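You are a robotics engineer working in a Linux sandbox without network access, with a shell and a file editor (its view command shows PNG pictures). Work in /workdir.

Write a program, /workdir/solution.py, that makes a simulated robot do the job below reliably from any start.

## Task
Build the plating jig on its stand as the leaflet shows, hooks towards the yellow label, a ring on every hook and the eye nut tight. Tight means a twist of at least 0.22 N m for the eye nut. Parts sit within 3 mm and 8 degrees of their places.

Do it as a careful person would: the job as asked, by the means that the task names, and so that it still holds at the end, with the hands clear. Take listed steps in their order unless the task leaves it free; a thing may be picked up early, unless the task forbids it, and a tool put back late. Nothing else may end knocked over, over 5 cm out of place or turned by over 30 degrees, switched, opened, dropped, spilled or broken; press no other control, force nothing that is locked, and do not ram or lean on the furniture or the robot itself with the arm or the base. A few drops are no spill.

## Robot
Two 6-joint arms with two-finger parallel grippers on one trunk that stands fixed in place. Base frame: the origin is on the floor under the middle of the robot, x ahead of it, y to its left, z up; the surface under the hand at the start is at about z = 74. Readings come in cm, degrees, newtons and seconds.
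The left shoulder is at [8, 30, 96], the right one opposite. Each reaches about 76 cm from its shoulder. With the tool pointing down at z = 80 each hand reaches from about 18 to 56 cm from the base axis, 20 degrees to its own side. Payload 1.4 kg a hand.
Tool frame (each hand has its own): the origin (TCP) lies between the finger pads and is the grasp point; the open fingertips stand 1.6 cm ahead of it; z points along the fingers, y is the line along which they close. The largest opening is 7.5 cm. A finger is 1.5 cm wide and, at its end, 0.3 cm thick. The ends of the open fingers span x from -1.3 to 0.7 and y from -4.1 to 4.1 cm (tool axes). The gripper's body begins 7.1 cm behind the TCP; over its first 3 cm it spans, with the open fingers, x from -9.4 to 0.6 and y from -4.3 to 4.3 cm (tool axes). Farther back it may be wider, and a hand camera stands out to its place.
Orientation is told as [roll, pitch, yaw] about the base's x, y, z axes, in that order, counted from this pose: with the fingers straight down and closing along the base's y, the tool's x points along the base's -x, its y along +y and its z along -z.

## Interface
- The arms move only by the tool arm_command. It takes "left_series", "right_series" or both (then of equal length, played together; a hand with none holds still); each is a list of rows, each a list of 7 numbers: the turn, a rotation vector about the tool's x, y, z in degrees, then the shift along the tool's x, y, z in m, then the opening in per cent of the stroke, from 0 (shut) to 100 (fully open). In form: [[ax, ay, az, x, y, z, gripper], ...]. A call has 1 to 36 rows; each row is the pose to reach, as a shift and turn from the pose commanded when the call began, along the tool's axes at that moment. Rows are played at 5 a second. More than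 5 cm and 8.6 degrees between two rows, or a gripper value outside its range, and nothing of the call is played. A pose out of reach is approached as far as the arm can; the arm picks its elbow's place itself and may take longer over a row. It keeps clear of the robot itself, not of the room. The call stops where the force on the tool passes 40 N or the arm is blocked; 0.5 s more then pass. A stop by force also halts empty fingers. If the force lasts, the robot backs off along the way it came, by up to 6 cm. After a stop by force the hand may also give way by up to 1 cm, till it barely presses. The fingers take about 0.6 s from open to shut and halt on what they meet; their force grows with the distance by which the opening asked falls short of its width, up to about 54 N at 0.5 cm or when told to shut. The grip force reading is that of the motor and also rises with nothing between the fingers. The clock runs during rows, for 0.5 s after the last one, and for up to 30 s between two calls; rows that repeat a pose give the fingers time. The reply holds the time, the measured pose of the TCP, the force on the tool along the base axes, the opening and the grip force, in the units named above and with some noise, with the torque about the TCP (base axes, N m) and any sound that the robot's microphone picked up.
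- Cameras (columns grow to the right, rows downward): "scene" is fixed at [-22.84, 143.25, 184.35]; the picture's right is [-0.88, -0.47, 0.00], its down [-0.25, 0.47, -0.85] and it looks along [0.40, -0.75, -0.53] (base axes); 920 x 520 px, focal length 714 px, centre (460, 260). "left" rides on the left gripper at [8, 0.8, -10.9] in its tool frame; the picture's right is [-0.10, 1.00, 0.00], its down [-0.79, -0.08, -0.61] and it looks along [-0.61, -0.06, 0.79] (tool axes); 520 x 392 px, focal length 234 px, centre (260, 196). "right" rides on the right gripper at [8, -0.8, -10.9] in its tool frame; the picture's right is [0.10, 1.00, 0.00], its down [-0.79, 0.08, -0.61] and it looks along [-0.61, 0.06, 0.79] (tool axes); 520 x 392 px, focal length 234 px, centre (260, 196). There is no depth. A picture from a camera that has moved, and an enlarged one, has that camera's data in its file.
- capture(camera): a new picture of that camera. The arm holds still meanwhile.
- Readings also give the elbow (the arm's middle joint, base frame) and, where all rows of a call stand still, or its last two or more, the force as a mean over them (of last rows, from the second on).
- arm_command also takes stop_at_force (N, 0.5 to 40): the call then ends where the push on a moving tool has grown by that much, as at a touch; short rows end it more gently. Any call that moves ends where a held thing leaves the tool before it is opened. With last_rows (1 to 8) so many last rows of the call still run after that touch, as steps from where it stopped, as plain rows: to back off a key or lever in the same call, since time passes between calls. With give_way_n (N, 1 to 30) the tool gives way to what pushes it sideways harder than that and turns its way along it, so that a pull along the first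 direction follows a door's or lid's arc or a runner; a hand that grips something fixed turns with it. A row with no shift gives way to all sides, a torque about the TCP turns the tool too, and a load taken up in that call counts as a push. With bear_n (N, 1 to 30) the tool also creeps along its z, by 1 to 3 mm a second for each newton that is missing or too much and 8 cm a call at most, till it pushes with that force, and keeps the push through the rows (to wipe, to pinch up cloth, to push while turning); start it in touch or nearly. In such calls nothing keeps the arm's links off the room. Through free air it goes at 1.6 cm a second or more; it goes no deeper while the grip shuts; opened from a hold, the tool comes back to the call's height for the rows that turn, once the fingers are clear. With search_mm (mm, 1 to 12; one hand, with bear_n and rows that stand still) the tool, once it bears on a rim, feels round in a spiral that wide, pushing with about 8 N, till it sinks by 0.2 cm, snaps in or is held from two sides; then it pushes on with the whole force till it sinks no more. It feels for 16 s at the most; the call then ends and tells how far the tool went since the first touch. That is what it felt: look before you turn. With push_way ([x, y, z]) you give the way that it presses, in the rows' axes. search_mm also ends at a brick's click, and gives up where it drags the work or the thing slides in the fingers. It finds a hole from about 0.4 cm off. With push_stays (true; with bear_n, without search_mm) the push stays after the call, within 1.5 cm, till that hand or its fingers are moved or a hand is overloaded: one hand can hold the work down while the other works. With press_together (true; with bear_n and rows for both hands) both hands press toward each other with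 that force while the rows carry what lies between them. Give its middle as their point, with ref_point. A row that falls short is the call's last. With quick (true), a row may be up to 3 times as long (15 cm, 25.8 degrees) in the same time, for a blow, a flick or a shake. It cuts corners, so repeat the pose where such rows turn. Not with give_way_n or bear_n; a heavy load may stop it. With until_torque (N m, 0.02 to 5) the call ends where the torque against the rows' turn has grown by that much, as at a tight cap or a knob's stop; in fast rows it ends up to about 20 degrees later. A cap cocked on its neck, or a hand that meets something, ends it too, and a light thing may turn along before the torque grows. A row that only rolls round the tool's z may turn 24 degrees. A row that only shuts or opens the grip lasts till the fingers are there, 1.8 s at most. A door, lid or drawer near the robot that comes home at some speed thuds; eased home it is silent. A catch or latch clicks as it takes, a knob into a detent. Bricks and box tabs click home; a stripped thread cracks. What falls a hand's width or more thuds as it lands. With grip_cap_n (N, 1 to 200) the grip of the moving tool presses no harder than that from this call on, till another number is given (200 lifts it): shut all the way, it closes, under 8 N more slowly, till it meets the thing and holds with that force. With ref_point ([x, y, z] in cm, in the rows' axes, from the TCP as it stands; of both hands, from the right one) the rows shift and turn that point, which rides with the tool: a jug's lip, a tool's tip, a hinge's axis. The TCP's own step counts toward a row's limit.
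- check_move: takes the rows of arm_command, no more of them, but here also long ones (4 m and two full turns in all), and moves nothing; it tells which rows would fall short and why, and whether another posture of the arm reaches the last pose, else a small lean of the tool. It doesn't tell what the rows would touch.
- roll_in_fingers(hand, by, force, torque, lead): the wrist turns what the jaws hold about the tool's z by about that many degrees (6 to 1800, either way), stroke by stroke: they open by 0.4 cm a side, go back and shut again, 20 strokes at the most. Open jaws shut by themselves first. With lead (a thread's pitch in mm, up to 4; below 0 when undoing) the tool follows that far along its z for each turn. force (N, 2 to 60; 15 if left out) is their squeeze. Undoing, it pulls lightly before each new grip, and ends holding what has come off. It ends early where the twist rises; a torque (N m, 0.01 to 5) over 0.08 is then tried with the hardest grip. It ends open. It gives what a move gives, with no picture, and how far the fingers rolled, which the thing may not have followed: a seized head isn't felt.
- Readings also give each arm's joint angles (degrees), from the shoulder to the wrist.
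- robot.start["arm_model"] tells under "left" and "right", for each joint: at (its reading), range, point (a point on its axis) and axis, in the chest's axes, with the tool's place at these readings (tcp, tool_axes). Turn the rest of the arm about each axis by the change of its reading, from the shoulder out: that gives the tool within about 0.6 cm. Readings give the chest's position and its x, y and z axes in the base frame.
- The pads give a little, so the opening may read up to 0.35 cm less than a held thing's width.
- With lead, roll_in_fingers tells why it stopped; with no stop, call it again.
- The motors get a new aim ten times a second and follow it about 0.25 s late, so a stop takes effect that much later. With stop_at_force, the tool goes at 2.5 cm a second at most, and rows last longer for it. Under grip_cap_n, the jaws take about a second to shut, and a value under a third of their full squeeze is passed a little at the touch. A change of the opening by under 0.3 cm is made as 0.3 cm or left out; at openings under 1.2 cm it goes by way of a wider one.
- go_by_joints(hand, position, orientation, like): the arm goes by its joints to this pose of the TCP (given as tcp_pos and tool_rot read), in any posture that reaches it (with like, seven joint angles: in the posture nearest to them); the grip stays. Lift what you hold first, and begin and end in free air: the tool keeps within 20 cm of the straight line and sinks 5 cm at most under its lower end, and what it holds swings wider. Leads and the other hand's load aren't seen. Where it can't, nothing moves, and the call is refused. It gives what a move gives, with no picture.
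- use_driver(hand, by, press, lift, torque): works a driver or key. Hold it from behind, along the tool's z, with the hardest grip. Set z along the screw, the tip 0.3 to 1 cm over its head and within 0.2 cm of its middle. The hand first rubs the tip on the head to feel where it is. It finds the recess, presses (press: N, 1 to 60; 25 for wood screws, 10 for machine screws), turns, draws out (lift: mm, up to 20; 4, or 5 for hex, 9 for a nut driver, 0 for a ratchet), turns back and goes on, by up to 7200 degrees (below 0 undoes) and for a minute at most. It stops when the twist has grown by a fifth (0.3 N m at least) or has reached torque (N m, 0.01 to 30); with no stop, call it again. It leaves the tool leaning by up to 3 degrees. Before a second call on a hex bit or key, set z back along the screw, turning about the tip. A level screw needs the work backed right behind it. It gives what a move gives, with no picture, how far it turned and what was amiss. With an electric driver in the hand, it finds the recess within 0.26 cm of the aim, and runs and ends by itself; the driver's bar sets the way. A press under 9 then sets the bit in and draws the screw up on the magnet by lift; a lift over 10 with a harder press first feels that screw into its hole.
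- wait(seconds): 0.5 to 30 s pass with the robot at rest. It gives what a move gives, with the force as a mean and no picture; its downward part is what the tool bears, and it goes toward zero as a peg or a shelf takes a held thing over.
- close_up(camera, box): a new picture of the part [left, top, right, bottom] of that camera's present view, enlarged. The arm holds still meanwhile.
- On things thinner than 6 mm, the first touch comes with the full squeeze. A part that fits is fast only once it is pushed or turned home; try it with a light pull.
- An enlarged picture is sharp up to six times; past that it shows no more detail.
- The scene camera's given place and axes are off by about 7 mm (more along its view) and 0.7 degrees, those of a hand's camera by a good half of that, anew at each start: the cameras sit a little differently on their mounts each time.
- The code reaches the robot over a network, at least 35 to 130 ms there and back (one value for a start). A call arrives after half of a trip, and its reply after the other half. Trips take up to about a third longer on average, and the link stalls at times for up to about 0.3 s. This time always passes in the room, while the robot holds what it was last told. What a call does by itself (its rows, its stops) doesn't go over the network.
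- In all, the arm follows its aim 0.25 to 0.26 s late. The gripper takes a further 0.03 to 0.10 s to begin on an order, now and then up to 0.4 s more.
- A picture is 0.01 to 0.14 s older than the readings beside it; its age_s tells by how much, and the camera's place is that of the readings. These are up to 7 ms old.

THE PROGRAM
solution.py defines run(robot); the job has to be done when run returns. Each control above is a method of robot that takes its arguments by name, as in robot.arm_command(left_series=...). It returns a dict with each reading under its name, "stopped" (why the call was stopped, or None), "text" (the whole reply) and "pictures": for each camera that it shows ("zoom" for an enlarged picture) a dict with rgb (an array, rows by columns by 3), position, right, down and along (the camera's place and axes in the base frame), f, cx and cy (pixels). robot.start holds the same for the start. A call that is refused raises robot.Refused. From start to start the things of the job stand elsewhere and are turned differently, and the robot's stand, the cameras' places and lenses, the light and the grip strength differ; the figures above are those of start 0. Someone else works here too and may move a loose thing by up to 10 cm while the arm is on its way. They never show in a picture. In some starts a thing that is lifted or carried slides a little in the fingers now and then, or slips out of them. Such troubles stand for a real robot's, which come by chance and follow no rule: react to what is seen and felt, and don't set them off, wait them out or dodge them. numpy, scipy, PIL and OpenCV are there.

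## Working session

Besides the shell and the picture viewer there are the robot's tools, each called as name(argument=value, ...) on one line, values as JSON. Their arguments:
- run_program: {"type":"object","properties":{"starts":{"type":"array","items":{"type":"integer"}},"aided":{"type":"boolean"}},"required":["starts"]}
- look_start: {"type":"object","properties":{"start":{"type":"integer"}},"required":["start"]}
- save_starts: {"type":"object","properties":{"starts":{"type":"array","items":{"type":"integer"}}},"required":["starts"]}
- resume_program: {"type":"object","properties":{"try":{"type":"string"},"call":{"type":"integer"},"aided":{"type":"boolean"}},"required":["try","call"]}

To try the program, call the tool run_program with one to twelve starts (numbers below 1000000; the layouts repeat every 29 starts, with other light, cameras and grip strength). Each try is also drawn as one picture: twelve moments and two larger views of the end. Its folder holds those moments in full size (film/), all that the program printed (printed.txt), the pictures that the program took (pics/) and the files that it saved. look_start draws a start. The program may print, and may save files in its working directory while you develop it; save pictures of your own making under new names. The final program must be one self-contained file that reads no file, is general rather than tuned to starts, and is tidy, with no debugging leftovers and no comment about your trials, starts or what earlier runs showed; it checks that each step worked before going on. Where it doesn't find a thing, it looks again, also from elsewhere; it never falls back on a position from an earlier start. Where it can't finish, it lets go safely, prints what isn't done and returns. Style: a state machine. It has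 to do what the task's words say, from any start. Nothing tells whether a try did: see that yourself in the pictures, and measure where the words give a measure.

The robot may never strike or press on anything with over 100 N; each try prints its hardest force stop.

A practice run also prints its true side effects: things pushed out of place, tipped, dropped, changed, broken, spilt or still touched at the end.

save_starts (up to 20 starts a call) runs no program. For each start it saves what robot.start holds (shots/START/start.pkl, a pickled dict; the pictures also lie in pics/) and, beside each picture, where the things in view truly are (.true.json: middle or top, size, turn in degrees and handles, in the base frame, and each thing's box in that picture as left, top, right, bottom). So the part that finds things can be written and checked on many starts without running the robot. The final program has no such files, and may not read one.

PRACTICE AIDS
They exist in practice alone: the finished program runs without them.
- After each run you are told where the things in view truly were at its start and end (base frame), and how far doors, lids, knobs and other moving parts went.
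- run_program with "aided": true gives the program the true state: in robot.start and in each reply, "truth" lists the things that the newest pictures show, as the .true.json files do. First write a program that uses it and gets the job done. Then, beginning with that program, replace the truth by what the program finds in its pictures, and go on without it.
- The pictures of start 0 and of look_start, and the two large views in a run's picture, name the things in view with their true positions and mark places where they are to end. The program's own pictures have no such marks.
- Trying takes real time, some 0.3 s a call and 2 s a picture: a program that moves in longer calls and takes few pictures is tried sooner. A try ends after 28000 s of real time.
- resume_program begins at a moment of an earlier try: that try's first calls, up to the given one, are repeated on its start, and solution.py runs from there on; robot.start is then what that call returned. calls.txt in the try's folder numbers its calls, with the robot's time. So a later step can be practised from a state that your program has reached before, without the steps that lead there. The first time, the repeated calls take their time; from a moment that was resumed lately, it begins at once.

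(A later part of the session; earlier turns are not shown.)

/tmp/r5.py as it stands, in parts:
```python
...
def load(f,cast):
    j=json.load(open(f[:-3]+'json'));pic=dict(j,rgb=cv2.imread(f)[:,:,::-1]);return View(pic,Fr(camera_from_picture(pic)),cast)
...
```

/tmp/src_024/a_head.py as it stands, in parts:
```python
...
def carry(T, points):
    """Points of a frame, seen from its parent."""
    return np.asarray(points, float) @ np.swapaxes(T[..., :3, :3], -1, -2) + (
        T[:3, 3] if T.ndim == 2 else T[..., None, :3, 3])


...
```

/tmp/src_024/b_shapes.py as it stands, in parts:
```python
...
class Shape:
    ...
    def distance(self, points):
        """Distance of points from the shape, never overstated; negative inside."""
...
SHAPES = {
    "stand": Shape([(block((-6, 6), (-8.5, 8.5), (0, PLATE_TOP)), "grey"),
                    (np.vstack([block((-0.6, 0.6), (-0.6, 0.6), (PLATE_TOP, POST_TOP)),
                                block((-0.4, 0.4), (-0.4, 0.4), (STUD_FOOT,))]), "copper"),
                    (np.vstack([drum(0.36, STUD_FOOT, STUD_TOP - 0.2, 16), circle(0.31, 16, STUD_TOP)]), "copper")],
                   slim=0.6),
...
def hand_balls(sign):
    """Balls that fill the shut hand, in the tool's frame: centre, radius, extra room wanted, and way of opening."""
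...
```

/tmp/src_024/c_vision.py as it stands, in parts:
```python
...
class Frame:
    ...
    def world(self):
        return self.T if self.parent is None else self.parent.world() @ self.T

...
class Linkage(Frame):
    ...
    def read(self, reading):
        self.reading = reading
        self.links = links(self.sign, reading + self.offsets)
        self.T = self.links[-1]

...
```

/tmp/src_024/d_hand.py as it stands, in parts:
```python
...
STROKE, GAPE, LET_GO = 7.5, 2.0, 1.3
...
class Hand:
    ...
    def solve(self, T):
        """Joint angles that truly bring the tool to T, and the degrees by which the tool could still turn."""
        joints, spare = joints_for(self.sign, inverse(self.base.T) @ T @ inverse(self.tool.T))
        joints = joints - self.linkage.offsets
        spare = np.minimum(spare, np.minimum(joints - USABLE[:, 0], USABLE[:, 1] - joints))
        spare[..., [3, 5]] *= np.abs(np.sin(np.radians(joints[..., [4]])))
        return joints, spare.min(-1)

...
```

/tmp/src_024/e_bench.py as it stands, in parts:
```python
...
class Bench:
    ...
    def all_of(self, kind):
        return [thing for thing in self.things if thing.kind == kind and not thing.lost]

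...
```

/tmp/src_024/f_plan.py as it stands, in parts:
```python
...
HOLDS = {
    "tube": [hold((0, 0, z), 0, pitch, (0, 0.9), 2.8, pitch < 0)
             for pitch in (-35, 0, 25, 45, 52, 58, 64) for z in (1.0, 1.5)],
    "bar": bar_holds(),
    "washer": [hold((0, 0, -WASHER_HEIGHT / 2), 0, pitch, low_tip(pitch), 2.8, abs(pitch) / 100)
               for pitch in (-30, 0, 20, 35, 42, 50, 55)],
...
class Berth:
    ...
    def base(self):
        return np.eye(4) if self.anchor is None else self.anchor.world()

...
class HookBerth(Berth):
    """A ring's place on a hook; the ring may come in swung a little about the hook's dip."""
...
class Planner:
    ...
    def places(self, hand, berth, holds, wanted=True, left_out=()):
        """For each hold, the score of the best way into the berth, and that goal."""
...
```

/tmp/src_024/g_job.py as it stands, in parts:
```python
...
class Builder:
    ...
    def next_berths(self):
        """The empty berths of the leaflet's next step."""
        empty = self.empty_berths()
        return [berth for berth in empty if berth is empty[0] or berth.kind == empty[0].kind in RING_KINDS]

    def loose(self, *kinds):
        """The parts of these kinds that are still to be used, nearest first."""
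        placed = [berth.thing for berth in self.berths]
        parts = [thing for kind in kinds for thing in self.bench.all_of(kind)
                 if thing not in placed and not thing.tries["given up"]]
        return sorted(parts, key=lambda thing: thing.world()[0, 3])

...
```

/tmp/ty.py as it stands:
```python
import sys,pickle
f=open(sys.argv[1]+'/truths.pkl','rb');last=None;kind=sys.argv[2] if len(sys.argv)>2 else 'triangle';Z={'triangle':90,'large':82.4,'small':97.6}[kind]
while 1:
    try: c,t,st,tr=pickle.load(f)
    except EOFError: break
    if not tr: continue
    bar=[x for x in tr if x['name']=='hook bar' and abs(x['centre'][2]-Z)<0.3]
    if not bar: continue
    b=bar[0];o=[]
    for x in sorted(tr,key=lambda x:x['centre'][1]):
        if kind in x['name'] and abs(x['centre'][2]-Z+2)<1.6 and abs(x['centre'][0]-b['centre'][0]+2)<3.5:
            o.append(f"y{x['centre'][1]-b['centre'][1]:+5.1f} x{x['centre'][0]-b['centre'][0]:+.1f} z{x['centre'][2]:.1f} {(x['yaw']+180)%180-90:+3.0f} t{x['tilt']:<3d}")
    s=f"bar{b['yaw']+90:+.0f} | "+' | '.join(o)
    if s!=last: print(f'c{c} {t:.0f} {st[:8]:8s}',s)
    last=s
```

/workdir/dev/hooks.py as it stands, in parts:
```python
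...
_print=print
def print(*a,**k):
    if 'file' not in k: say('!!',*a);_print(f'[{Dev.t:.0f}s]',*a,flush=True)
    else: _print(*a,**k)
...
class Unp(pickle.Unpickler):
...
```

View /workdir/start0/pics/000_scene.png

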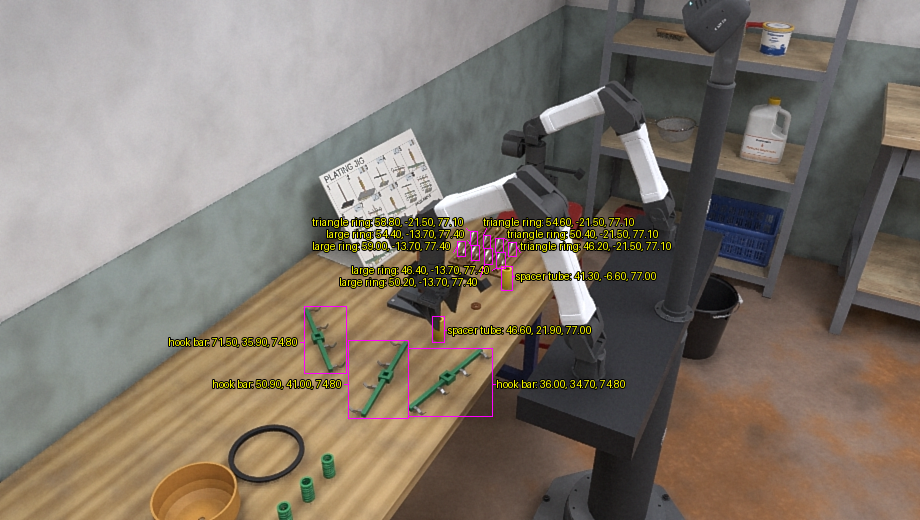

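```bash
cd /workdir; K='large ring' python /tmp/hg.py runs/024_start14[2-7] 2>&1 | cut -c1-200;  K='small ring' python /tmp/hg.py runs/024_start14[2-9] runs/024_start15[01] 2>&1 | cut -c1-200
```

```text
runs/024_start142
 c144 r -12 z [-0.01  0.76 -0.65] y [-1.   -0.02  0.  ] room +1.13(z-0.3) +0.85(z-0.3) dF [6.6 4.6 1.5] bar -0>-1 own +0 final 0.0
 c169 l +12 z [ 0.07 -0.24 -0.97] y [-0.99 -0.16 -0.03] room +1.13(z+0.7) +1.05(z+0.7) dF [4.3 1.7 1.9] bar -1>-0 own +1 final 2.0
 c190 r  -4 z [ 0.5   0.76 -0.41] y [-0.87  0.42 -0.27] room +0.84(z+1.4) +0.68(z+0.7) dF [-2.2  3.   0.6] bar -0>-1 own -0 final 0.0
 c214 l  +4 z [ 0.26 -0.65 -0.71] y [0.96 0.23 0.14] room +0.80(z+0.7) +0.65(z+0.7) dF [ 1.  -1.   1.1] bar -1>-0 own -1 final 0.0
runs/024_start143
 c126 l +12 z [ 0.09 -0.24 -0.97] y [-0.98 -0.21 -0.04] room +1.28(z+0.7) +1.17(z-0.3) dF [4.6 1.1 0.9] bar -1>-0 own +1 final 0.0
 c150 r -12 z [ 0.08  0.76 -0.65] y [-0.99  0.11  0.01] room +1.19(z+0.7) +1.11(z+0.7) dF [-0.2 -1.1  0.1] bar -0>-1 own -1 final 0.0
 c174 r  -4 z [ 0.26  0.84 -0.48] y [-0.97  0.21 -0.15] room +0.77(z+1.4) +0.70(z+1.4) dF [ 0.8 -0.3  0. ] bar -1>-0 own +1 final 1.0
 c198 l  +4 z [ 0.21 -0.84 -0.5 ] y [0.98 0.18 0.11] room +0.76(z+1.4) +0.64(z-3.0) dF [3.  0.6 0.7] bar -0>-0 own -0 final 0.0
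runs/024_start144
 c149 l -12 z [ 0.05  0.3  -0.95] y [1.   0.02 0.06] room +1.36(z+0.7) +0.98(z-0.3) dF [-2.2  5.1  0.1] bar +0>-0 own +0 final 1.0
 c170 l  +4 z [ 0.08  0.03 -1.  ] y [-0.98 -0.17 -0.08] room +0.86(z-0.3) +0.70(z-0.3) dF [6.6 2.7 1.6] bar -0>-0 own +2 final 3.0
 c195 l  -4 z [ 0.19  0.65 -0.74] y [-0.98  0.18 -0.1 ] room +0.74(z+0.7) +0.63(z+0.7) dF [4.7 0.6 1.7] bar -0>-0 own +0 final 0.0
 c217 l +12 z [ 0.35  0.6  -0.72] y [-0.93  0.32 -0.19] room +0.68(z+0.7) +0.48(z+0.7) dF [ 1.6 -1.   1.4] bar -0>-1 own -0 final 0.0
runs/024_start145
 c132 r  -4 z [ 0.17  0.81 -0.55] y [-0.99  0.16 -0.07] room +1.03(z-3.0) +0.41(z-3.0) dF [0.6 0.5 0.1] bar -1>-1 own -1 final 0.0
 c156 l +12 z [ 0.18 -0.81 -0.55] y [0.98 0.19 0.05] room +1.45(z+0.7) +1.33(z+0.7) dF [ 3.2 -1.   1.8] bar -1>-1 own -0 final 0.0
 c181 l  +4 z [ 0.29 -0.83 -0.47] y [0.96 0.24 0.16] room +0.68(z+1.4) +0.56(z+1.4) dF [5.1 1.5 0.9] bar -1>-1 own +0 final 0.0
 c204 r -12 z [ 0.17  0.75 -0.64] y [-0.98  0.2  -0.02] room +1.35(z+0.7) +1.24(z+0.7) dF [-1.1 -1.  -1.5] bar -1>-1 own -1 final -1.0
runs/024_start146
 c114 l +12 z [-0.   -0.24 -0.97] y [-1.   -0.09  0.03] room +1.00(z+0.7) +0.85(z-0.3) dF [6.  0.7 1.2] bar +1>+0 own +1 final 2.0
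 c138 r -12 z [ 0.    0.77 -0.64] y [-1.    0.02  0.02] room +1.00(z+0.7) +0.74(z-0.3) dF [ 3.1 -0.1  0.4] bar +0>-1 own -2 final -3.0
 c162 r  -4 z [ 0.23  0.84 -0.49] y [-0.97  0.19 -0.13] room +0.82(z+1.4) +0.69(z-3.0) dF [ 0.3  1.1 -0.9] bar -1>+0 own -0 final -1.0
 c186 l  +4 z [ 0.16 -0.63 -0.76] y [0.99 0.14 0.09] room +0.81(z+0.7) +0.72(z+0.7) dF [ 5.5 -1.2  2.9] bar +0>+0 own -0 final 0.0
runs/024_start147
 c100 r -12 z [ 0.1   0.78 -0.62] y [-0.99  0.07 -0.08] room +1.31(z+0.7) +1.24(z+0.7) dF [ 5.9  1.7 -0.1] bar -1>-1 own +2 final 2.0
 c129 l +12 z [-0.06 -0.32 -0.95] y [-1.   -0.02  0.07] room +1.07(z+0.7) +0.90(z-0.3) dF [2.7 5.2 2.8] bar -1>-0 own +1 final 1.0
 c156 r  -4 z [ 0.25  0.83 -0.5 ] y [-0.97  0.19 -0.16] room +0.64(z+1.4) +0.55(z+1.4) dF [-3.8 -1.9  0.4] bar -0>-1 own -0 final -1.0
 c183 l  +4 z [-0.02 -0.05 -1.  ] y [-1.    0.    0.02] room +0.61(z+0.7) +0.56(z-0.3) dF [1.8 4.3 2.5] bar -1>-1 own +0 final 0.0
runs/024_start142
 c458 r -12 z [ 0.06  0.94 -0.33] y [-1.    0.07  0.  ] room +0.63(z+1.4) +0.60(z+1.4) dF [5.8 2.  4.3] bar -0>-0 own -2 final None
 c484 r  -4 z [ 0.1   0.82 -0.56] y [-0.99  0.09 -0.04] room +0.41(z+1.4) +0.40(z+0.7) dF [4.7 3.9 3.8] bar -0>-0 own -2 final None
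 c508 l +12 z [ 0.14  0.32 -0.93] y [ 0.98 -0.15  0.1 ] room +0.36(z+1.4) +0.35(z+0.7) dF [ 5.1 -0.3  3.1] bar -0>-1 own +0 final 0.0
 c536 l  +4 z [ 0.2  -0.26 -0.94] y [-0.98 -0.05 -0.2 ] room +0.45(z+0.7) +0.47(z+0.7) dF [3.4 6.5 3.9] bar -1>-0 own -1 final 3.0
runs/024_start143
 c442 r -12 z [-0.05  0.93 -0.36] y [-1.   -0.06 -0.02] room +0.99(z+1.4) +0.95(z+1.4) dF [6.6 0.3 3.3] bar -1>-0 own -1 final None
 c471 r  -4 z [ 0.09  0.83 -0.56] y [-1.    0.09 -0.03] room +0.41(z+1.4) +0.40(z-3.0) dF [6.3 3.9 0.3] bar -0>+0 own -3 final None
 c493 l +12 z [ 0.26  0.31 -0.91] y [ 0.96 -0.18  0.21] room +0.42(z+1.4) +0.44(z+0.7) dF [0.7 4.4 1.9] bar +0>-0 own +0 final -1.0
 c517 l  +4 z [ 0.14 -0.88 -0.46] y [0.99 0.12 0.08] room +0.22(z+1.4) +0.36(z+1.4) dF [ 0.  -3.2  0. ] bar -0>+0 own -2 final -2.0
runs/024_start144
 c440 r -12 z [0.19 0.98 0.07] y [-0.98  0.2  -0.02] room +0.63(z+1.4) +0.52(z+1.4) dF [0.9 0.3 1.6] bar +0>+0 own -1 final None
 c476 l  -4 z [-0.03 -0.16 -0.99] y [ 0.99  0.11 -0.04] room -0.07(z+0.7) -0.34(z+0.7) dF [0.7 1.2 0.1] bar +0>+0 own +1 final None
 c490 l  -4 z [ 0.12  0.24 -0.96] y [ 0.97 -0.24  0.06] room +0.64(z+0.7) +0.50(z+0.7) dF [-5.8  1.3 -0.1] bar +0>+0 own +1 final None
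 c512 l +12 z [ 0.16  0.8  -0.57] y [-0.99  0.16 -0.04] room +0.63(z+1.4) +0.54(z+0.7) dF [ 5.4 -0.2  2.8] bar +0>+0 own -2 final -3.0
 c553 l  +4 z [ 0.3  -0.11 -0.95] y [-0.95 -0.11 -0.28] room +0.19(z+0.7) +0.17(z+0.7) dF [3.3 2.6 3.9] bar +0>+0 own +3 final 3.0
runs/024_start145
 c475 r -12 z [ 0.23  0.92 -0.33] y [-0.97  0.24 -0.01] room +0.76(z+1.4) +0.66(z+1.4) dF [ 6.  -0.4  3.5] bar -0>+0 own -1 final None
 c499 r  -4 z [ 0.2   0.8  -0.56] y [-0.98  0.2  -0.07] room +0.48(z+1.4) +0.46(z+1.4) dF [8.4 2.  3.7] bar +0>-0 own -2 final -2.0
 c524 r  +4 z [ 0.37  0.87 -0.31] y [-0.9   0.26 -0.35] room +0.02(z+1.4) +0.04(z+1.4) dF [4.6 1.9 1.3] bar -0>-0 own -2 final None
 c548 r +12 z [ 0.39  0.89 -0.25] y [-0.89  0.29 -0.35] room -0.02(z+1.4) +0.08(z+1.4) dF [13.1 11.1  1.1] bar -0>+0 own +2 final 4.0
runs/024_start146
 c416 r -12 z [ 0.01  0.95 -0.32] y [-1.    0.01  0.  ] room +0.83(z+1.4) +0.82(z+1.4) dF [5.7 0.1 3.6] bar +0>+0 own -2 final None
 c455 r  -4 z [ 0.11  0.82 -0.57] y [-0.99  0.05 -0.12] room +0.45(z+1.4) +0.44(z+0.7) dF [1.1 0.2 0.3] bar +0>-0 own -2 final None
 c481 l +12 z [ 0.2   0.34 -0.92] y [ 0.98 -0.11  0.17] room +0.26(z+1.4) +0.33(z+0.7) dF [-0.5  4.6  2.9] bar -0>-1 own -1 final -3.0
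 c508 l  +4 z [ 0.16 -0.19 -0.97] y [-0.99 -0.08 -0.15] room +0.64(z+0.7) +0.63(z+0.7) dF [2.4 5.  4.7] bar -1>-0 own -0 final -3.0
runs/024_start147
 c447 r -12 z [ 0.03  0.94 -0.35] y [-1.    0.03  0.  ] room +0.70(z+1.4) +0.70(z+1.4) dF [5.9 0.6 2.7] bar -0>-0 own -1 final None
 c472 r  -4 z [ 0.14  0.81 -0.57] y [-0.99  0.13 -0.06] room +0.49(z+1.4) +0.47(z+1.4) dF [6.  3.3 4.9] bar -0>-1 own -4 final None
 c501 l +12 z [ 0.16  0.26 -0.95] y [0.99 0.01 0.17] room +0.40(z+0.7) +0.42(z+0.7) dF [0.2 3.  2.8] bar -1>-1 own +0 final 2.0
 c532 l  +4 z [ 0.23 -0.24 -0.94] y [-0.97  0.   -0.24] room +0.50(z+0.7) +0.53(z+0.7) dF [2.4 4.4 5.4] bar -1>-1 own -1 final -5.0
runs/024_start148
 c470 r -12 z [ 0.03  0.81 -0.59] y [-1.    0.04  0.  ] room +0.79(z+0.7) +0.77(z+0.7) dF [7.2 0.  3.8] bar -1>-0 own -0 final 0.0
 c494 r  -4 z [ 0.16  0.89 -0.43] y [-0.98  0.11 -0.15] room +0.49(z+1.4) +0.54(z+1.4) dF [11.8  5.7  3.2] bar -0>-1 own +4 final None
 c518 l  +4 z [ 0.12 -0.87 -0.48] y [0.99 0.1  0.08] room +0.03(z+1.4) +0.16(z+1.4) dF [11.9  4.   1.2] bar -1>+0 own +1 final 1.0
 c549 r +12 z [ 0.18  0.96 -0.22] y [-0.97  0.14 -0.19] room +0.22(z+1.4) +0.13(z+1.4) dF [5.8 3.8 2.8] bar +0>+0 own -2 final None
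runs/024_start149
 c476 r -12 z [-0.    0.93 -0.36] y [-1.   -0.01 -0.01] room +0.78(z+1.4) +0.78(z+1.4) dF [ 5.8 -0.1  3.1] bar -0>+0 own -1 final 4.0
 c504 r  -4 z [ 0.14  0.78 -0.61] y [-0.99  0.05 -0.16] room +0.44(z+0.7) +0.41(z+0.7) dF [5.4 0.8 2.2] bar +0>-0 own -3 final None
Traceback (most recent call last):
  File "/tmp/hg.py", line 22, in <module>
    berth=b.plan.berth;T=berth.way[-1]@b.goal@inverse(m['load'][1])
          ^^^^^^^^^^^^
AttributeError: 'NoneType' object has no attribute 'berth'
```

```bash
cd /workdir; sed -i 's/s=f"bar{b\[.yaw.\]+90:+.0f} | "/s=f"bar{b['"'"'yaw'"'"']+90:+.0f} t{b['"'"'tilt'"'"']} | "/' /tmp/ty.py; tail -3 /tmp/ty.py; python /tmp/ty.py runs/025_start142 triangle | cut -c1-170 | head -90; python - <<'EOF'
import pickle
f=open('/workdir/runs/025_start142/truths.pkl','rb')
for i in range(60): c,t,st,tr=pickle.load(f)
print(len(tr));[print(x) for x in tr[:4]]
EOF
```

```text
    s=f"bar{b['yaw']+90:+.0f} t{b['tilt']} | "+' | '.join(o)
    if s!=last: print(f'c{c} {t:.0f} {st[:8]:8s}',s)
    last=s
c284 518 reach    bar+0 t0 | 
c313 563 seat     bar+0 t0 | y-12.3 x-1.4 z87.8  +1 t120
c314 564 release  bar+0 t0 | y-12.4 x-1.3 z87.5  +0 t120
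c337 604 seat     bar+0 t7 | y -4.0 x-1.3 z88.2  -4 t2  
c338 607 release  bar+0 t3 | y-12.3 x-1.4 z87.0  +3 t119 | y -4.0 x-1.4 z87.9  -4 t2  
c339 609 release  bar+0 t0 | y-12.4 x-1.4 z87.5  +5 t116 | y -4.0 x-1.4 z88.1  -3 t5  
c368 672 seat     bar+0 t0 | y-12.5 x-1.4 z87.5  +4 t116 | y -4.1 x-1.4 z88.1  -3 t4   | y+11.8 x-1.3 z88.2  +1 t7  
c369 674 release  bar+0 t0 | y-12.5 x-1.4 z87.5  +4 t116 | y -4.1 x-1.4 z88.1  -3 t5   | y+12.0 x-1.4 z88.1  +2 t4  
c392 725 seat     bar+0 t0 | y-12.5 x-1.4 z87.5  +4 t116 | y -4.1 x-1.4 z88.1  -4 t5   | y +4.2 x-1.1 z88.2 +10 t9   | y+12.0 x-1.3 z88.1  +2 t4  
c393 727 release  bar+0 t0 | y-12.5 x-1.4 z87.5  +4 t116 | y -4.1 x-1.4 z88.1  -4 t4   | y +4.0 x-1.3 z88.1  +6 t1   | y+12.0 x-1.3 z88.1  +2 t4  
16
{'name': 'spacer tube', 'centre': [35.4, 17.9, 77.0], 'size': [2.8, 2.7, 6.0], 'yaw': -103.0, 'tilt': 0, 'foot_top_z': [74.0, 80.0]}
{'name': 'hook bar', 'centre': [48.4, 23.5, 82.4], 'size': [26.0, 5.1, 1.6], 'yaw': -90.0, 'tilt': 0, 'foot_top_z': [81.6, 83.2]}
{'name': 'large ring', 'centre': [46.9, 11.4, 80.1], 'size': [4.9, 0.5, 4.9], 'yaw': -90.0, 'tilt': 45, 'foot_top_z': [76.7, 83.6]}
{'name': 'large ring', 'centre': [46.9, 35.4, 80.2], 'size': [4.9, 0.5, 4.9], 'yaw': 91.0, 'tilt': 61, 'foot_top_z': [76.8, 83.5]}
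```

```bash
cd /workdir; cat > /tmp/op.py <<'EOF'
import sys,glob,os,re;args=sys.argv[1:];sys.argv=['x'];__name__='m'
src=''.join(open(f).read() for f in sorted(glob.glob('/workdir/src/*.py')))+open('/workdir/dev/hooks.py').read()
exec(compile(src,'s','exec'))
KIND=os.environ.get('K','triangle ring');N=int(os.environ.get('LEFT',4))
for r in args:
    for f in sorted(glob.glob(r+'/ck*.pkl')):
        b,_,_=Unp(open(f,'rb')).load();nb=b.next_berths()
        if nb and nb[0].kind==KIND and len(nb)==N: break
    P=b.planner;holds=HOLDS[KIND];things=b.loose(KIND);_print(f,b.bench.all_of('stand')[0].world()[:2,3],len(holds))
    nb=[HookBerth(KIND,x.anchor,x.rest[1,3]) for x in nb]
    for hand in b.bench.hands:
        picks=[P.picks(hand,t,t.world())[0] for t in things]
        for berth in nb:
            sc,goals=P.places(hand,berth,holds)
            o=[]
            best=np.max(picks,0)
            for tot,name in ((sc+best,'direct'),(sc,'any')):
                for k in np.argsort(-tot)[:2 if name=='direct' else 1]:
                    if np.isfinite(tot[k]):
                        T=berth.way[-1]@goals[k]@holds[k].pose;W=berth.base()@T;j,sp=hand.solve(W)
                        balls=hand_balls(hand.sign);c=carry(T,balls[:,:3])+0.4/2*balls[:,5:]*T[:3,1];d=(SHAPES['bar'].distance(c)-balls[:,3]).min()
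                        o.append(f"{name} {tot[k]:.1f} z{T[:3,2]} sp{sp:.0f} bar{d:.2f} n{np.isfinite([p[k] for p in picks]).sum()}")
            _print('  ',hand.side[0],int(berth.rest[1,3]),' | '.join(o))
EOF
python /tmp/op.py runs/024_start142 runs/024_start146 runs/024_start144 2>&1 | cut -c1-230;  LEFT=3 python /tmp/op.py runs/024_start142 runs/024_start146 2>&1 | cut -c1-230
```

```text
runs/024_start142/ck0283.pkl [49.92 24.12] 274
   l -12 direct 29.7 z[-0.   -0.64 -0.77] sp23 bar0.24 n2 | direct 28.7 z[ 0.38  0.25 -0.89] sp26 bar0.45 n1 | any 15.7 z[ 0.71 -0.61 -0.35] sp31 bar0.70 n0
   l -4 direct 28.8 z[ 0.38  0.25 -0.89] sp29 bar0.45 n1 | direct 28.7 z[ 0.2   0.32 -0.93] sp19 bar0.49 n1 | any 15.7 z[ 0.71 -0.61 -0.35] sp30 bar0.70 n0
   l 4 direct 28.7 z[ 0.09 -0.64 -0.76] sp12 bar0.24 n2 | direct 28.6 z[ 0.38  0.25 -0.89] sp19 bar0.45 n1 | any 15.7 z[ 0.71 -0.61 -0.35] sp30 bar0.70 n0
   l 12 direct 29.1 z[ 0.2   0.32 -0.93] sp21 bar0.49 n1 | direct 28.7 z[ 0.09  0.64 -0.76] sp11 bar0.24 n2 | any 15.7 z[ 0.71  0.61 -0.35] sp31 bar0.70 n0
   r -12 direct 30.8 z[ 0.    0.98 -0.17] sp21 bar1.25 n4 | direct 30.6 z[ 0.47  0.88 -0.11] sp21 bar1.13 n1 | any 16.0 z[ 0.    0.87 -0.5 ] sp27 bar0.98 n0
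   r -4 direct 30.0 z[ 0.06  0.87 -0.5 ] sp19 bar-0.04 n4 | direct 27.3 z[ 0.19  0.64 -0.74] sp7 bar0.20 n4 | any 15.7 z[ 0.71  0.61 -0.35] sp33 bar0.70 n0
   r 4 direct 28.4 z[0.59 0.79 0.15] sp17 bar1.11 n2 | direct 28.1 z[0.59 0.79 0.15] sp18 bar0.96 n2 | any 15.5 z[ 0.71  0.61 -0.35] sp19 bar0.70 n0
   r 12 direct 28.6 z[0.59 0.79 0.15] sp12 bar1.11 n2 | direct 28.2 z[0.59 0.79 0.15] sp11 bar0.96 n2 | any 14.7 z[0.66 0.75 0.05] sp9 bar1.07 n0
runs/024_start146/ck0242.pkl [54.33 18.94] 274
   l -12 direct 29.6 z[-0.   -0.64 -0.77] sp16 bar0.24 n2 | any 15.7 z[ 0.71 -0.61 -0.35] sp45 bar0.70 n0
   l -4 any 15.7 z[ 0.71 -0.61 -0.35] sp40 bar0.70 n0
   l 4 direct 28.9 z[ 0.09 -0.64 -0.76] sp18 bar0.24 n2 | any 15.7 z[ 0.71 -0.61 -0.35] sp39 bar0.70 n0
   l 12 any 15.7 z[ 0.71 -0.61 -0.35] sp28 bar0.70 n0
   r -12 direct 31.4 z[ 0.24  0.96 -0.16] sp25 bar1.24 n1 | direct 31.0 z[ 0.47  0.88 -0.11] sp22 bar1.13 n1 | any 15.9 z[ 0.24  0.96 -0.16] sp25 bar1.24 n1
   r -4 direct 29.5 z[ 0.06  0.87 -0.5 ] sp14 bar-0.04 n4 | any 15.7 z[ 0.71  0.61 -0.35] sp33 bar0.70 n0
   r 4 direct 28.3 z[0.59 0.79 0.15] sp16 bar1.11 n3 | direct 28.0 z[0.59 0.79 0.15] sp16 bar0.96 n3 | any 15.6 z[ 0.71  0.61 -0.35] sp21 bar0.70 n0
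   r 12 direct 28.7 z[0.59 0.79 0.15] sp16 bar1.11 n3 | direct 28.3 z[0.59 0.79 0.15] sp15 bar0.96 n3 | any 15.4 z[0.78 0.6  0.14] sp10 bar0.66 n0
runs/024_start144/ck0268.pkl [49.96 43.74] 274
   l -12 direct 30.7 z[ 0.26  0.84 -0.48] sp14 bar1.17 n3 | direct 30.1 z[ 0.2   0.32 -0.93] sp27 bar0.49 n4 | any 15.7 z[ 0.71  0.61 -0.35] sp28 bar0.70 n0
   l -4 direct 29.9 z[ 0.12 -0.   -0.99] sp22 bar0.33 n4 | direct 29.9 z[ 0.2   0.32 -0.93] sp15 bar0.49 n4 | any 15.7 z[ 0.71  0.61 -0.35] sp30 bar0.70 n0
   l 4 direct 29.4 z[ 0.12 -0.   -0.99] sp15 bar0.33 n4 | direct 28.9 z[ 0.12 -0.   -0.99] sp16 bar0.33 n4 | any 15.7 z[ 0.71  0.61 -0.35] sp31 bar0.70 n0
   l 12 direct 29.8 z[-0.    0.64 -0.77] sp24 bar0.24 n2 | direct 28.2 z[ 0.24 -0.   -0.97] sp10 bar0.33 n4 | any 15.7 z[ 0.71  0.61 -0.35] sp38 bar0.70 n0
   r -12 any 15.7 z[ 0.47  0.88 -0.11] sp19 bar1.13 n0
   r -4 
   r 4 
   r 12 
runs/024_start142/ck0307.pkl [49.9  24.08] 274
   l -4 direct 28.8 z[ 0.38  0.25 -0.89] sp29 bar0.45 n1 | any 15.7 z[ 0.71 -0.61 -0.35] sp30 bar0.70 n0
   l 4 direct 28.7 z[ 0.09 -0.64 -0.76] sp12 bar0.24 n2 | direct 28.7 z[ 0.38  0.25 -0.89] sp19 bar0.45 n1 | any 15.7 z[ 0.71 -0.61 -0.35] sp30 bar0.70 n0
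   l 12 direct 28.7 z[ 0.09  0.64 -0.76] sp11 bar0.24 n2 | direct 28.2 z[ 0.38  0.25 -0.89] sp8 bar0.45 n1 | any 15.7 z[ 0.71  0.61 -0.35] sp32 bar0.70 n0
   r -4 direct 29.9 z[ 0.06  0.87 -0.5 ] sp19 bar-0.04 n3 | direct 27.3 z[ 0.19  0.64 -0.74] sp7 bar0.20 n3 | any 15.7 z[ 0.71  0.61 -0.35] sp33 bar0.70 n0
   r 4 direct 28.4 z[0.59 0.79 0.15] sp17 bar1.11 n1 | direct 28.1 z[0.59 0.79 0.15] sp18 bar0.96 n1 | any 15.5 z[ 0.71  0.61 -0.35] sp19 bar0.70 n0
   r 12 direct 28.6 z[0.59 0.79 0.15] sp12 bar1.11 n1 | direct 28.2 z[0.59 0.79 0.15] sp12 bar0.96 n1 | any 14.7 z[0.66 0.75 0.05] sp9 bar1.07 n0
runs/024_start146/ck0267.pkl [54.33 18.89] 274
   l -4 any 15.7 z[ 0.71 -0.61 -0.35] sp41 bar0.70 n0
   l 4 direct 28.7 z[ 0.09 -0.64 -0.76] sp17 bar0.24 n1 | any 15.7 z[ 0.71 -0.61 -0.35] sp39 bar0.70 n0
   l 12 any 15.7 z[ 0.71 -0.61 -0.35] sp28 bar0.70 n0
   r -4 direct 29.5 z[ 0.06  0.87 -0.5 ] sp14 bar-0.04 n3 | any 15.7 z[ 0.71  0.61 -0.35] sp33 bar0.70 n0
   r 4 direct 28.4 z[0.59 0.79 0.15] sp16 bar1.11 n3 | direct 28.2 z[0.59 0.79 0.15] sp17 bar0.96 n3 | any 15.6 z[ 0.71  0.61 -0.35] sp21 bar0.70 n0
   r 12 direct 28.8 z[0.59 0.79 0.15] sp16 bar1.11 n3 | direct 28.5 z[0.59 0.79 0.15] sp15 bar0.96 n3 | any 15.5 z[0.78 0.6  0.14] sp11 bar0.66 n0
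```

```bash
cd /workdir; python - <<'EOF'
import sys;sys.path.insert(0,'/workdir/dev');from ed import sub
sub('f_plan','places = (-0.7, 0, 0.7) if kind','places = (-1.4, -0.7, 0, 0.7, 1.4) if kind')
sub('f_plan','''        stages = [(last, widths + LET_GO)] + [(move @ goals, widths) for move in way[:-1]]''','''        stages = [(last, widths + LET_GO)] + [(move @ goals, widths) for move in way[::-1]]''')
EOF
python /tmp/op.py runs/024_start142 runs/024_start146 runs/024_start144 runs/024_start149 runs/024_start151 2>&1 | cut -c1-230
```

```text
runs/024_start142/ck0283.pkl [49.92 24.12] 364
   l -12 direct 29.7 z[-0.   -0.64 -0.77] sp23 bar0.24 n2 | direct 28.7 z[ 0.38  0.25 -0.89] sp26 bar0.45 n1 | any 16.2 z[ 0.38  0.25 -0.89] sp26 bar1.41 n0
   l -4 direct 28.8 z[ 0.38  0.25 -0.89] sp29 bar0.45 n1 | direct 28.7 z[ 0.2   0.32 -0.93] sp19 bar0.49 n1 | any 15.7 z[ 0.71 -0.61 -0.35] sp30 bar0.70 n0
   l 4 direct 28.6 z[ 0.38  0.25 -0.89] sp19 bar0.45 n1 | any 15.7 z[ 0.71 -0.61 -0.35] sp30 bar0.70 n0
   l 12 direct 29.1 z[ 0.2   0.32 -0.93] sp21 bar0.49 n1 | direct 28.1 z[ 0.38  0.25 -0.89] sp7 bar0.45 n1 | any 16.1 z[ 0.2  -0.32 -0.93] sp26 bar1.51 n0
   r -12 direct 31.4 z[ 0.45  0.88 -0.17] sp26 bar1.68 n2 | direct 31.3 z[ 0.    0.98 -0.17] sp21 bar1.67 n4 | any 16.5 z[ 0.    0.87 -0.5 ] sp28 bar1.56 n0
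   r -4 direct 27.2 z[ 0.19  0.64 -0.74] sp7 bar0.20 n4 | any 15.7 z[ 0.71  0.61 -0.35] sp33 bar0.70 n0
   r 4 direct 28.4 z[0.59 0.79 0.15] sp17 bar1.11 n2 | direct 28.1 z[0.59 0.79 0.15] sp18 bar0.96 n2 | any 15.5 z[ 0.71  0.61 -0.35] sp19 bar0.70 n0
   r 12 direct 28.6 z[0.59 0.79 0.15] sp12 bar1.11 n2 | direct 28.2 z[0.59 0.79 0.15] sp11 bar0.96 n2 | any 14.7 z[0.66 0.75 0.05] sp9 bar1.07 n0
runs/024_start146/ck0242.pkl [54.33 18.94] 364
   l -12 direct 29.6 z[-0.   -0.64 -0.77] sp16 bar0.24 n2 | any 15.7 z[ 0.71 -0.61 -0.35] sp45 bar0.70 n0
   l -4 any 15.7 z[ 0.71 -0.61 -0.35] sp40 bar0.70 n0
   l 4 any 15.8 z[ 0.24 -0.62 -0.75] sp30 bar0.74 n0
   l 12 direct 29.8 z[ 0.26 -0.84 -0.48] sp11 bar1.87 n1 | any 16.2 z[ 0.2  -0.32 -0.93] sp26 bar1.51 n0
   r -12 direct 32.2 z[ 0.24  0.96 -0.16] sp25 bar1.62 n1 | direct 31.8 z[ 0.45  0.88 -0.17] sp27 bar1.68 n2 | any 16.4 z[ 0.26  0.84 -0.48] sp32 bar1.51 n0
   r -4 any 15.7 z[ 0.71  0.61 -0.35] sp33 bar0.70 n0
   r 4 direct 28.3 z[0.59 0.79 0.15] sp16 bar1.11 n3 | direct 28.0 z[0.59 0.79 0.15] sp16 bar0.96 n3 | any 15.6 z[ 0.71  0.61 -0.35] sp21 bar0.70 n0
   r 12 direct 28.7 z[0.59 0.79 0.15] sp16 bar1.11 n3 | direct 28.3 z[0.59 0.79 0.15] sp15 bar0.96 n3 | any 15.4 z[0.78 0.6  0.14] sp10 bar0.66 n0
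runs/024_start144/ck0268.pkl [49.96 43.74] 364
   l -12 direct 32.0 z[ 0.26  0.84 -0.48] sp14 bar1.87 n3 | direct 31.9 z[ 0.26  0.84 -0.48] sp14 bar1.87 n3 | any 16.3 z[ 0.2   0.32 -0.93] sp28 bar1.51 n0
   l -4 direct 29.9 z[ 0.12 -0.   -0.99] sp22 bar0.33 n4 | direct 29.9 z[ 0.2   0.32 -0.93] sp15 bar0.49 n4 | any 15.8 z[ 0.24  0.62 -0.75] sp33 bar0.74 n0
   l 4 direct 28.2 z[ 0.31 -0.32 -0.9 ] sp17 bar0.51 n1 | any 15.7 z[ 0.71  0.61 -0.35] sp31 bar0.70 n0
   l 12 direct 29.8 z[-0.    0.64 -0.77] sp24 bar0.24 n2 | any 15.7 z[ 0.71  0.61 -0.35] sp38 bar0.70 n0
   r -12 any 15.8 z[ 0.45  0.88 -0.17] sp19 bar1.68 n0
   r -4 
   r 4 
   r 12 
runs/024_start149/ck0282.pkl [55.21  8.12] 364
   l -12 direct 28.1 z[ 0.09 -0.64 -0.76] sp12 bar0.24 n1 | any 15.7 z[ 0.71 -0.61 -0.35] sp43 bar0.70 n0
   l -4 any 15.7 z[ 0.71 -0.61 -0.35] sp47 bar0.70 n0
   l 4 direct 28.5 z[-0.   -0.64 -0.77] sp14 bar0.24 n1 | any 15.8 z[ 0.24 -0.62 -0.75] sp29 bar0.74 n0
   l 12 direct 28.1 z[ 0.09 -0.64 -0.76] sp18 bar0.24 n1 | any 16.1 z[ 0.26 -0.84 -0.48] sp20 bar1.51 n0
   r -12 direct 32.5 z[ 0.24  0.96 -0.16] sp16 bar1.62 n2 | direct 32.2 z[ 0.45  0.88 -0.17] sp21 bar1.68 n3 | any 16.4 z[ 0.26  0.84 -0.48] sp31 bar1.51 n0
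   r -4 direct 29.6 z[ 0.66  0.75 -0.04] sp13 bar1.03 n2 | direct 29.2 z[ 0.66  0.75 -0.04] sp13 bar0.87 n1 | any 15.7 z[ 0.71  0.61 -0.35] sp43 bar0.70 n0
   r 4 direct 29.9 z[ 0.66  0.75 -0.04] sp21 bar1.03 n2 | direct 29.5 z[ 0.66  0.75 -0.04] sp22 bar0.87 n1 | any 15.7 z[ 0.71  0.61 -0.35] sp35 bar0.70 n0
   r 12 direct 30.3 z[ 0.66  0.75 -0.04] sp31 bar1.03 n2 | direct 29.8 z[ 0.66  0.75 -0.04] sp31 bar0.87 n1 | any 15.7 z[ 0.71  0.61 -0.35] sp24 bar0.70 n0
runs/024_start151/ck0254.pkl [54.15  7.89] 364
   l -12 direct 28.3 z[ 0.09 -0.64 -0.76] sp14 bar0.24 n1 | any 15.7 z[ 0.71 -0.61 -0.35] sp44 bar0.70 n0
   l -4 any 15.7 z[ 0.71 -0.61 -0.35] sp46 bar0.70 n0
   l 4 direct 28.6 z[-0.   -0.64 -0.77] sp15 bar0.24 n1 | any 15.8 z[ 0.24 -0.62 -0.75] sp30 bar0.74 n0
   l 12 any 16.0 z[ 0.2  -0.32 -0.93] sp17 bar1.51 n0
   r -12 direct 32.6 z[ 0.24  0.96 -0.16] sp17 bar1.62 n2 | direct 32.3 z[ 0.22  0.96 -0.19] sp19 bar1.76 n2 | any 16.4 z[ 0.26  0.84 -0.48] sp34 bar1.51 n0
   r -4 direct 29.1 z[-0.    0.64 -0.77] sp12 bar0.24 n4 | any 15.8 z[ 0.24  0.62 -0.75] sp25 bar0.74 n0
   r 4 any 15.7 z[ 0.71  0.61 -0.35] sp37 bar0.70 n0
   r 12 any 15.7 z[ 0.71  0.61 -0.35] sp26 bar0.70 n0
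```

```bash
cd /workdir; python /tmp/by.py runs/025_start142; grep -n "triangle\|== seat\|== check_ring\|== hang\|== release" runs/025_start142/log.txt | sed -n 1,200p | cut -c1-160 | tail -75
```

```text
start142
   bar 0 c283:0
   bar 1 c283:0 c317:1 c341:0
   bar 2 c465:0
   tri -12: c317:0,0.06 c372:0,0.07 c396:0,0.06 | -4: c341:-1,-0.07 | 4: c396:3,0.11 | 12: c372:1,0.13
15:[0s c283]   plan right triangle ring [49.44 -5.96 76.66] z [ 0.    0.64 -0.77] cost 0.33 w 0.41 to [47.67 12.12 87.72]
19:[518s c285]   p123 r f664 triangle ring ok q0.85 n86 s0 [ 0.02 -0.01  0.01  0.14 -2.58 -0.22]
23:[520s c287]   p124 r f595 triangle ring ok q0.81 n58 s3 [ 0.45  0.12  0.35  0.44 -5.84  0.03]
29:[530s c292]   p125 r f750 triangle ring ok q0.88 n84 s4 [-0.31  0.14  0.24  5.66  5.51  2.7 ]
32:[540s c294] == hang cpu 3
37:[543s c297]   p127 l f790 triangle ring ok q0.64 n140 s3 [-0.13  0.14  0.48  7.44 -0.03  7.2 ]
41:[543s c299]   p129 r f442 triangle ring ok q0.76 n29 s10 [ 0.05 -0.03  0.59 -0.06 -4.58 -0.16]
45:[543s c301]   p131 l f727 triangle ring ok q0.61 n127 s4 [-0.07 -0.14 -0.35  0.66  3.62  1.68]
49:[543s c303]   p133 r f429 triangle ring ok q0.68 n25 s3 [-0.01 -0.09  0.   -0.03  1.28 -0.9 ]
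53:[543s c305]   p135 l f759 triangle ring ok q0.60 n136 s2 [-0.12 -0.02 -0.08 -1.49 -1.9  -2.53]
57:[543s c307]   p137 r f452 triangle ring ok q0.79 n24 s3 [-0.03 -0.07  0.04 -0.66  0.62 -0.76]
62:[559s c311]   p138 l f818 triangle ring ok q0.72 n121 s4 [ 0.49  0.05  0.01 -1.02 -0.35 -2.77]
64:[559s c312]   p139 r f504 triangle ring ok q0.81 n26 s3 [-0.1  -0.01  0.11  0.32  0.24  1.18]
65:[559s c312] == seat cpu 8
67:[563s c313] == release cpu 9
70:[567s c315] == check_ring cpu 9
72:[567s c316]   p140 l f972 triangle ring ok q0.71 n166 s2 [ 0.23 -0.17 -0.    0.25  0.49  0.66]
74:[567s c317]   p141 r f710 triangle ring ok q0.80 n65 s1 [-0.06  0.04  0.02 -0.49 -0.49 -1.38]
76:[567s c317]   plan right triangle ring [45.35 -5.9  76.66] z [-0.    0.87 -0.5 ] cost 0.30 w 0.41 to [47.63 20.18 87.79]
80:[572s c319]   p142 r f686 triangle ring ok q0.92 n60 s2 [ 0.02  0.02 -0.01  0.07  0.49  1.19]
84:[575s c321]   p143 r f607 triangle ring ok q0.75 n55 s2 [ 0.03 -0.05  0.03  0.62 -0.6  -0.25]
89:[582s c325]   p144 r f763 triangle ring ok q0.83 n76 s3 [-0.14  0.12  0.08  1.7   1.73  4.49]
93:[590s c327] == hang cpu 12
98:[593s c330]   p146 l f1075 triangle ring ok q0.74 n138 s0 [-0.11 -0.    0.3   1.83  2.07  1.26]
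102:[593s c332]   p148 r f396 triangle ring ok q0.63 n43 s7 [ 0.23 -0.02  0.37 -0.64 -3.9  -1.15]
106:[601s c335]   p149 l f1104 triangle ring ok q0.77 n133 s2 [-0.09  0.05  0.08  1.04  2.39  1.22]
108:[601s c336]   p150 r f450 triangle ring NO q0.00 n3 s0 [ 0.07  0.08 -0.06 -0.56 -1.64 -0.89]
109:[601s c336] == seat cpu 13
111:[604s c337] == release cpu 13
114:[609s c339] == check_ring cpu 14
116:[609s c340]   p151 l f1168 triangle ring ok q0.78 n152 s6 [ 0.39 -0.29 -0.05 -2.77  3.08 -0.21]
118:[609s c341]   p152 r f686 triangle ring ok q0.83 n54 s1 [-0.15  0.03  0.05 -0.32 -0.5  -0.76]
120:[609s c341]   plan left triangle ring [41.11 -5.91 76.66] z [ 0.   -0.64 -0.77] cost 0.33 w 0.41 to [47.5  36.2  87.82]
125:[621s c344]   p153 l f668 triangle ring ok q0.91 n108 s6 [-0.02 -0.04 -0.02 -0.37  2.24 -1.81]
129:[623s c346]   p154 l f607 triangle ring ok q0.87 n100 s10 [-0.12 -0.12 -0.22 -0.32  1.72 -2.83]
134:[630s c350]   p155 l f755 triangle ring ok q0.86 n42 s2 [-0.11 -0.22  0.37 -3.25  1.63 -2.96]
137:[641s c352] == hang cpu 16
142:[646s c355]   p157 r f1115 triangle ring ok q0.85 n97 s5 [-0.34 -0.67  0.2  -7.    7.77  6.13]
146:[646s c357]   p159 l f460 triangle ring ok q0.78 n36 s8 [ 0.12 -0.23  0.1   0.64 -1.56  1.69]
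150:[646s c359]   p161 r f1131 triangle ring ok q0.88 n101 s1 [-0.07 -0.11  0.09 -0.51  1.61 -1.1 ]
154:[646s c361]   p163 l f447 triangle ring ok q0.77 n35 s2 [ 0.01  0.05 -0.03  0.49 -0.86  1.25]
160:[668s c366]   p164 r f1115 triangle ring ok q0.91 n85 s1 [-0.    0.08  0.08 -0.74  1.21 -1.03]
162:[668s c367]   p165 l f462 triangle ring ok q0.88 n32 s1 [ 0.01  0.01 -0.02 -0.04 -0.66  0.63]
163:[668s c367] == seat cpu 19
165:[672s c368] == release cpu 19
168:[676s c370] == check_ring cpu 19
170:[676s c371]   p166 r f1168 triangle ring ok q0.88 n137 s3 [ 0.24  0.04  0.04 -0.68 -3.76  0.04]
172:[676s c372]   p167 l f664 triangle ring ok q0.90 n96 s8 [-0.09  0.04  0.03  0.91 -1.8   1.29]
174:[676s c372]   plan left triangle ring [36.9  -5.93 76.66] z [ 0.   -0.64 -0.77] cost 0.33 w 0.41 to [47.56 28.13 87.75]
179:[691s c375]   p168 l f671 triangle ring ok q0.91 n107 s6 [-0.02 -0.02 -0.   -0.32  2.35 -1.79]
183:[693s c377]   p169 l f603 triangle ring ok q0.87 n101 s9 [-0.12 -0.1  -0.17 -0.33  1.65 -2.69]
188:[700s c381]   p170 l f763 triangle ring ok q0.79 n53 s1 [ 0.17 -0.04  0.01 -0.05 -0.85  4.1 ]
191:[705s c382] == hang cpu 22
196:[711s c385]   p172 r f1018 triangle ring ok q0.74 n114 s0 [ 0.19  0.08  0.21 -0.9  -1.89 -0.58]
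200:[711s c387]   p174 l f434 triangle ring ok q0.79 n24 s1 [-0.04 -0.1   0.26  0.   -1.26 -0.54]
204:[718s c390]   p175 r f996 triangle ring NO q0.58 n103 s1 [ 0.49  0.23 -0.07  5.52 -1.1   1.59]
206:[718s c391]   p176 l f487 triangle ring ok q0.83 n30 s16 [-0.39 -0.25  0.27 -2.94  1.3  -9.58]
207:[718s c391] == seat cpu 24
209:[725s c392] == release cpu 24
212:[729s c394] == check_ring cpu 24
214:[729s c395]   p177 r f1168 triangle ring ok q0.58 n159 s2 [ 0.4   0.16 -0.04 -0.38 -0.1   2.42]
216:[729s c396]   p178 l f657 triangle ring ok q0.82 n114 s2 [-0.13 -0.09  0.04  0.57 -0.93  0.9 ]
251:[778s c418] == release cpu 27
269:[810s c428] == release cpu 38
293:[846s c443] == release cpu 44
326:[877s c462] == release cpu 46
```

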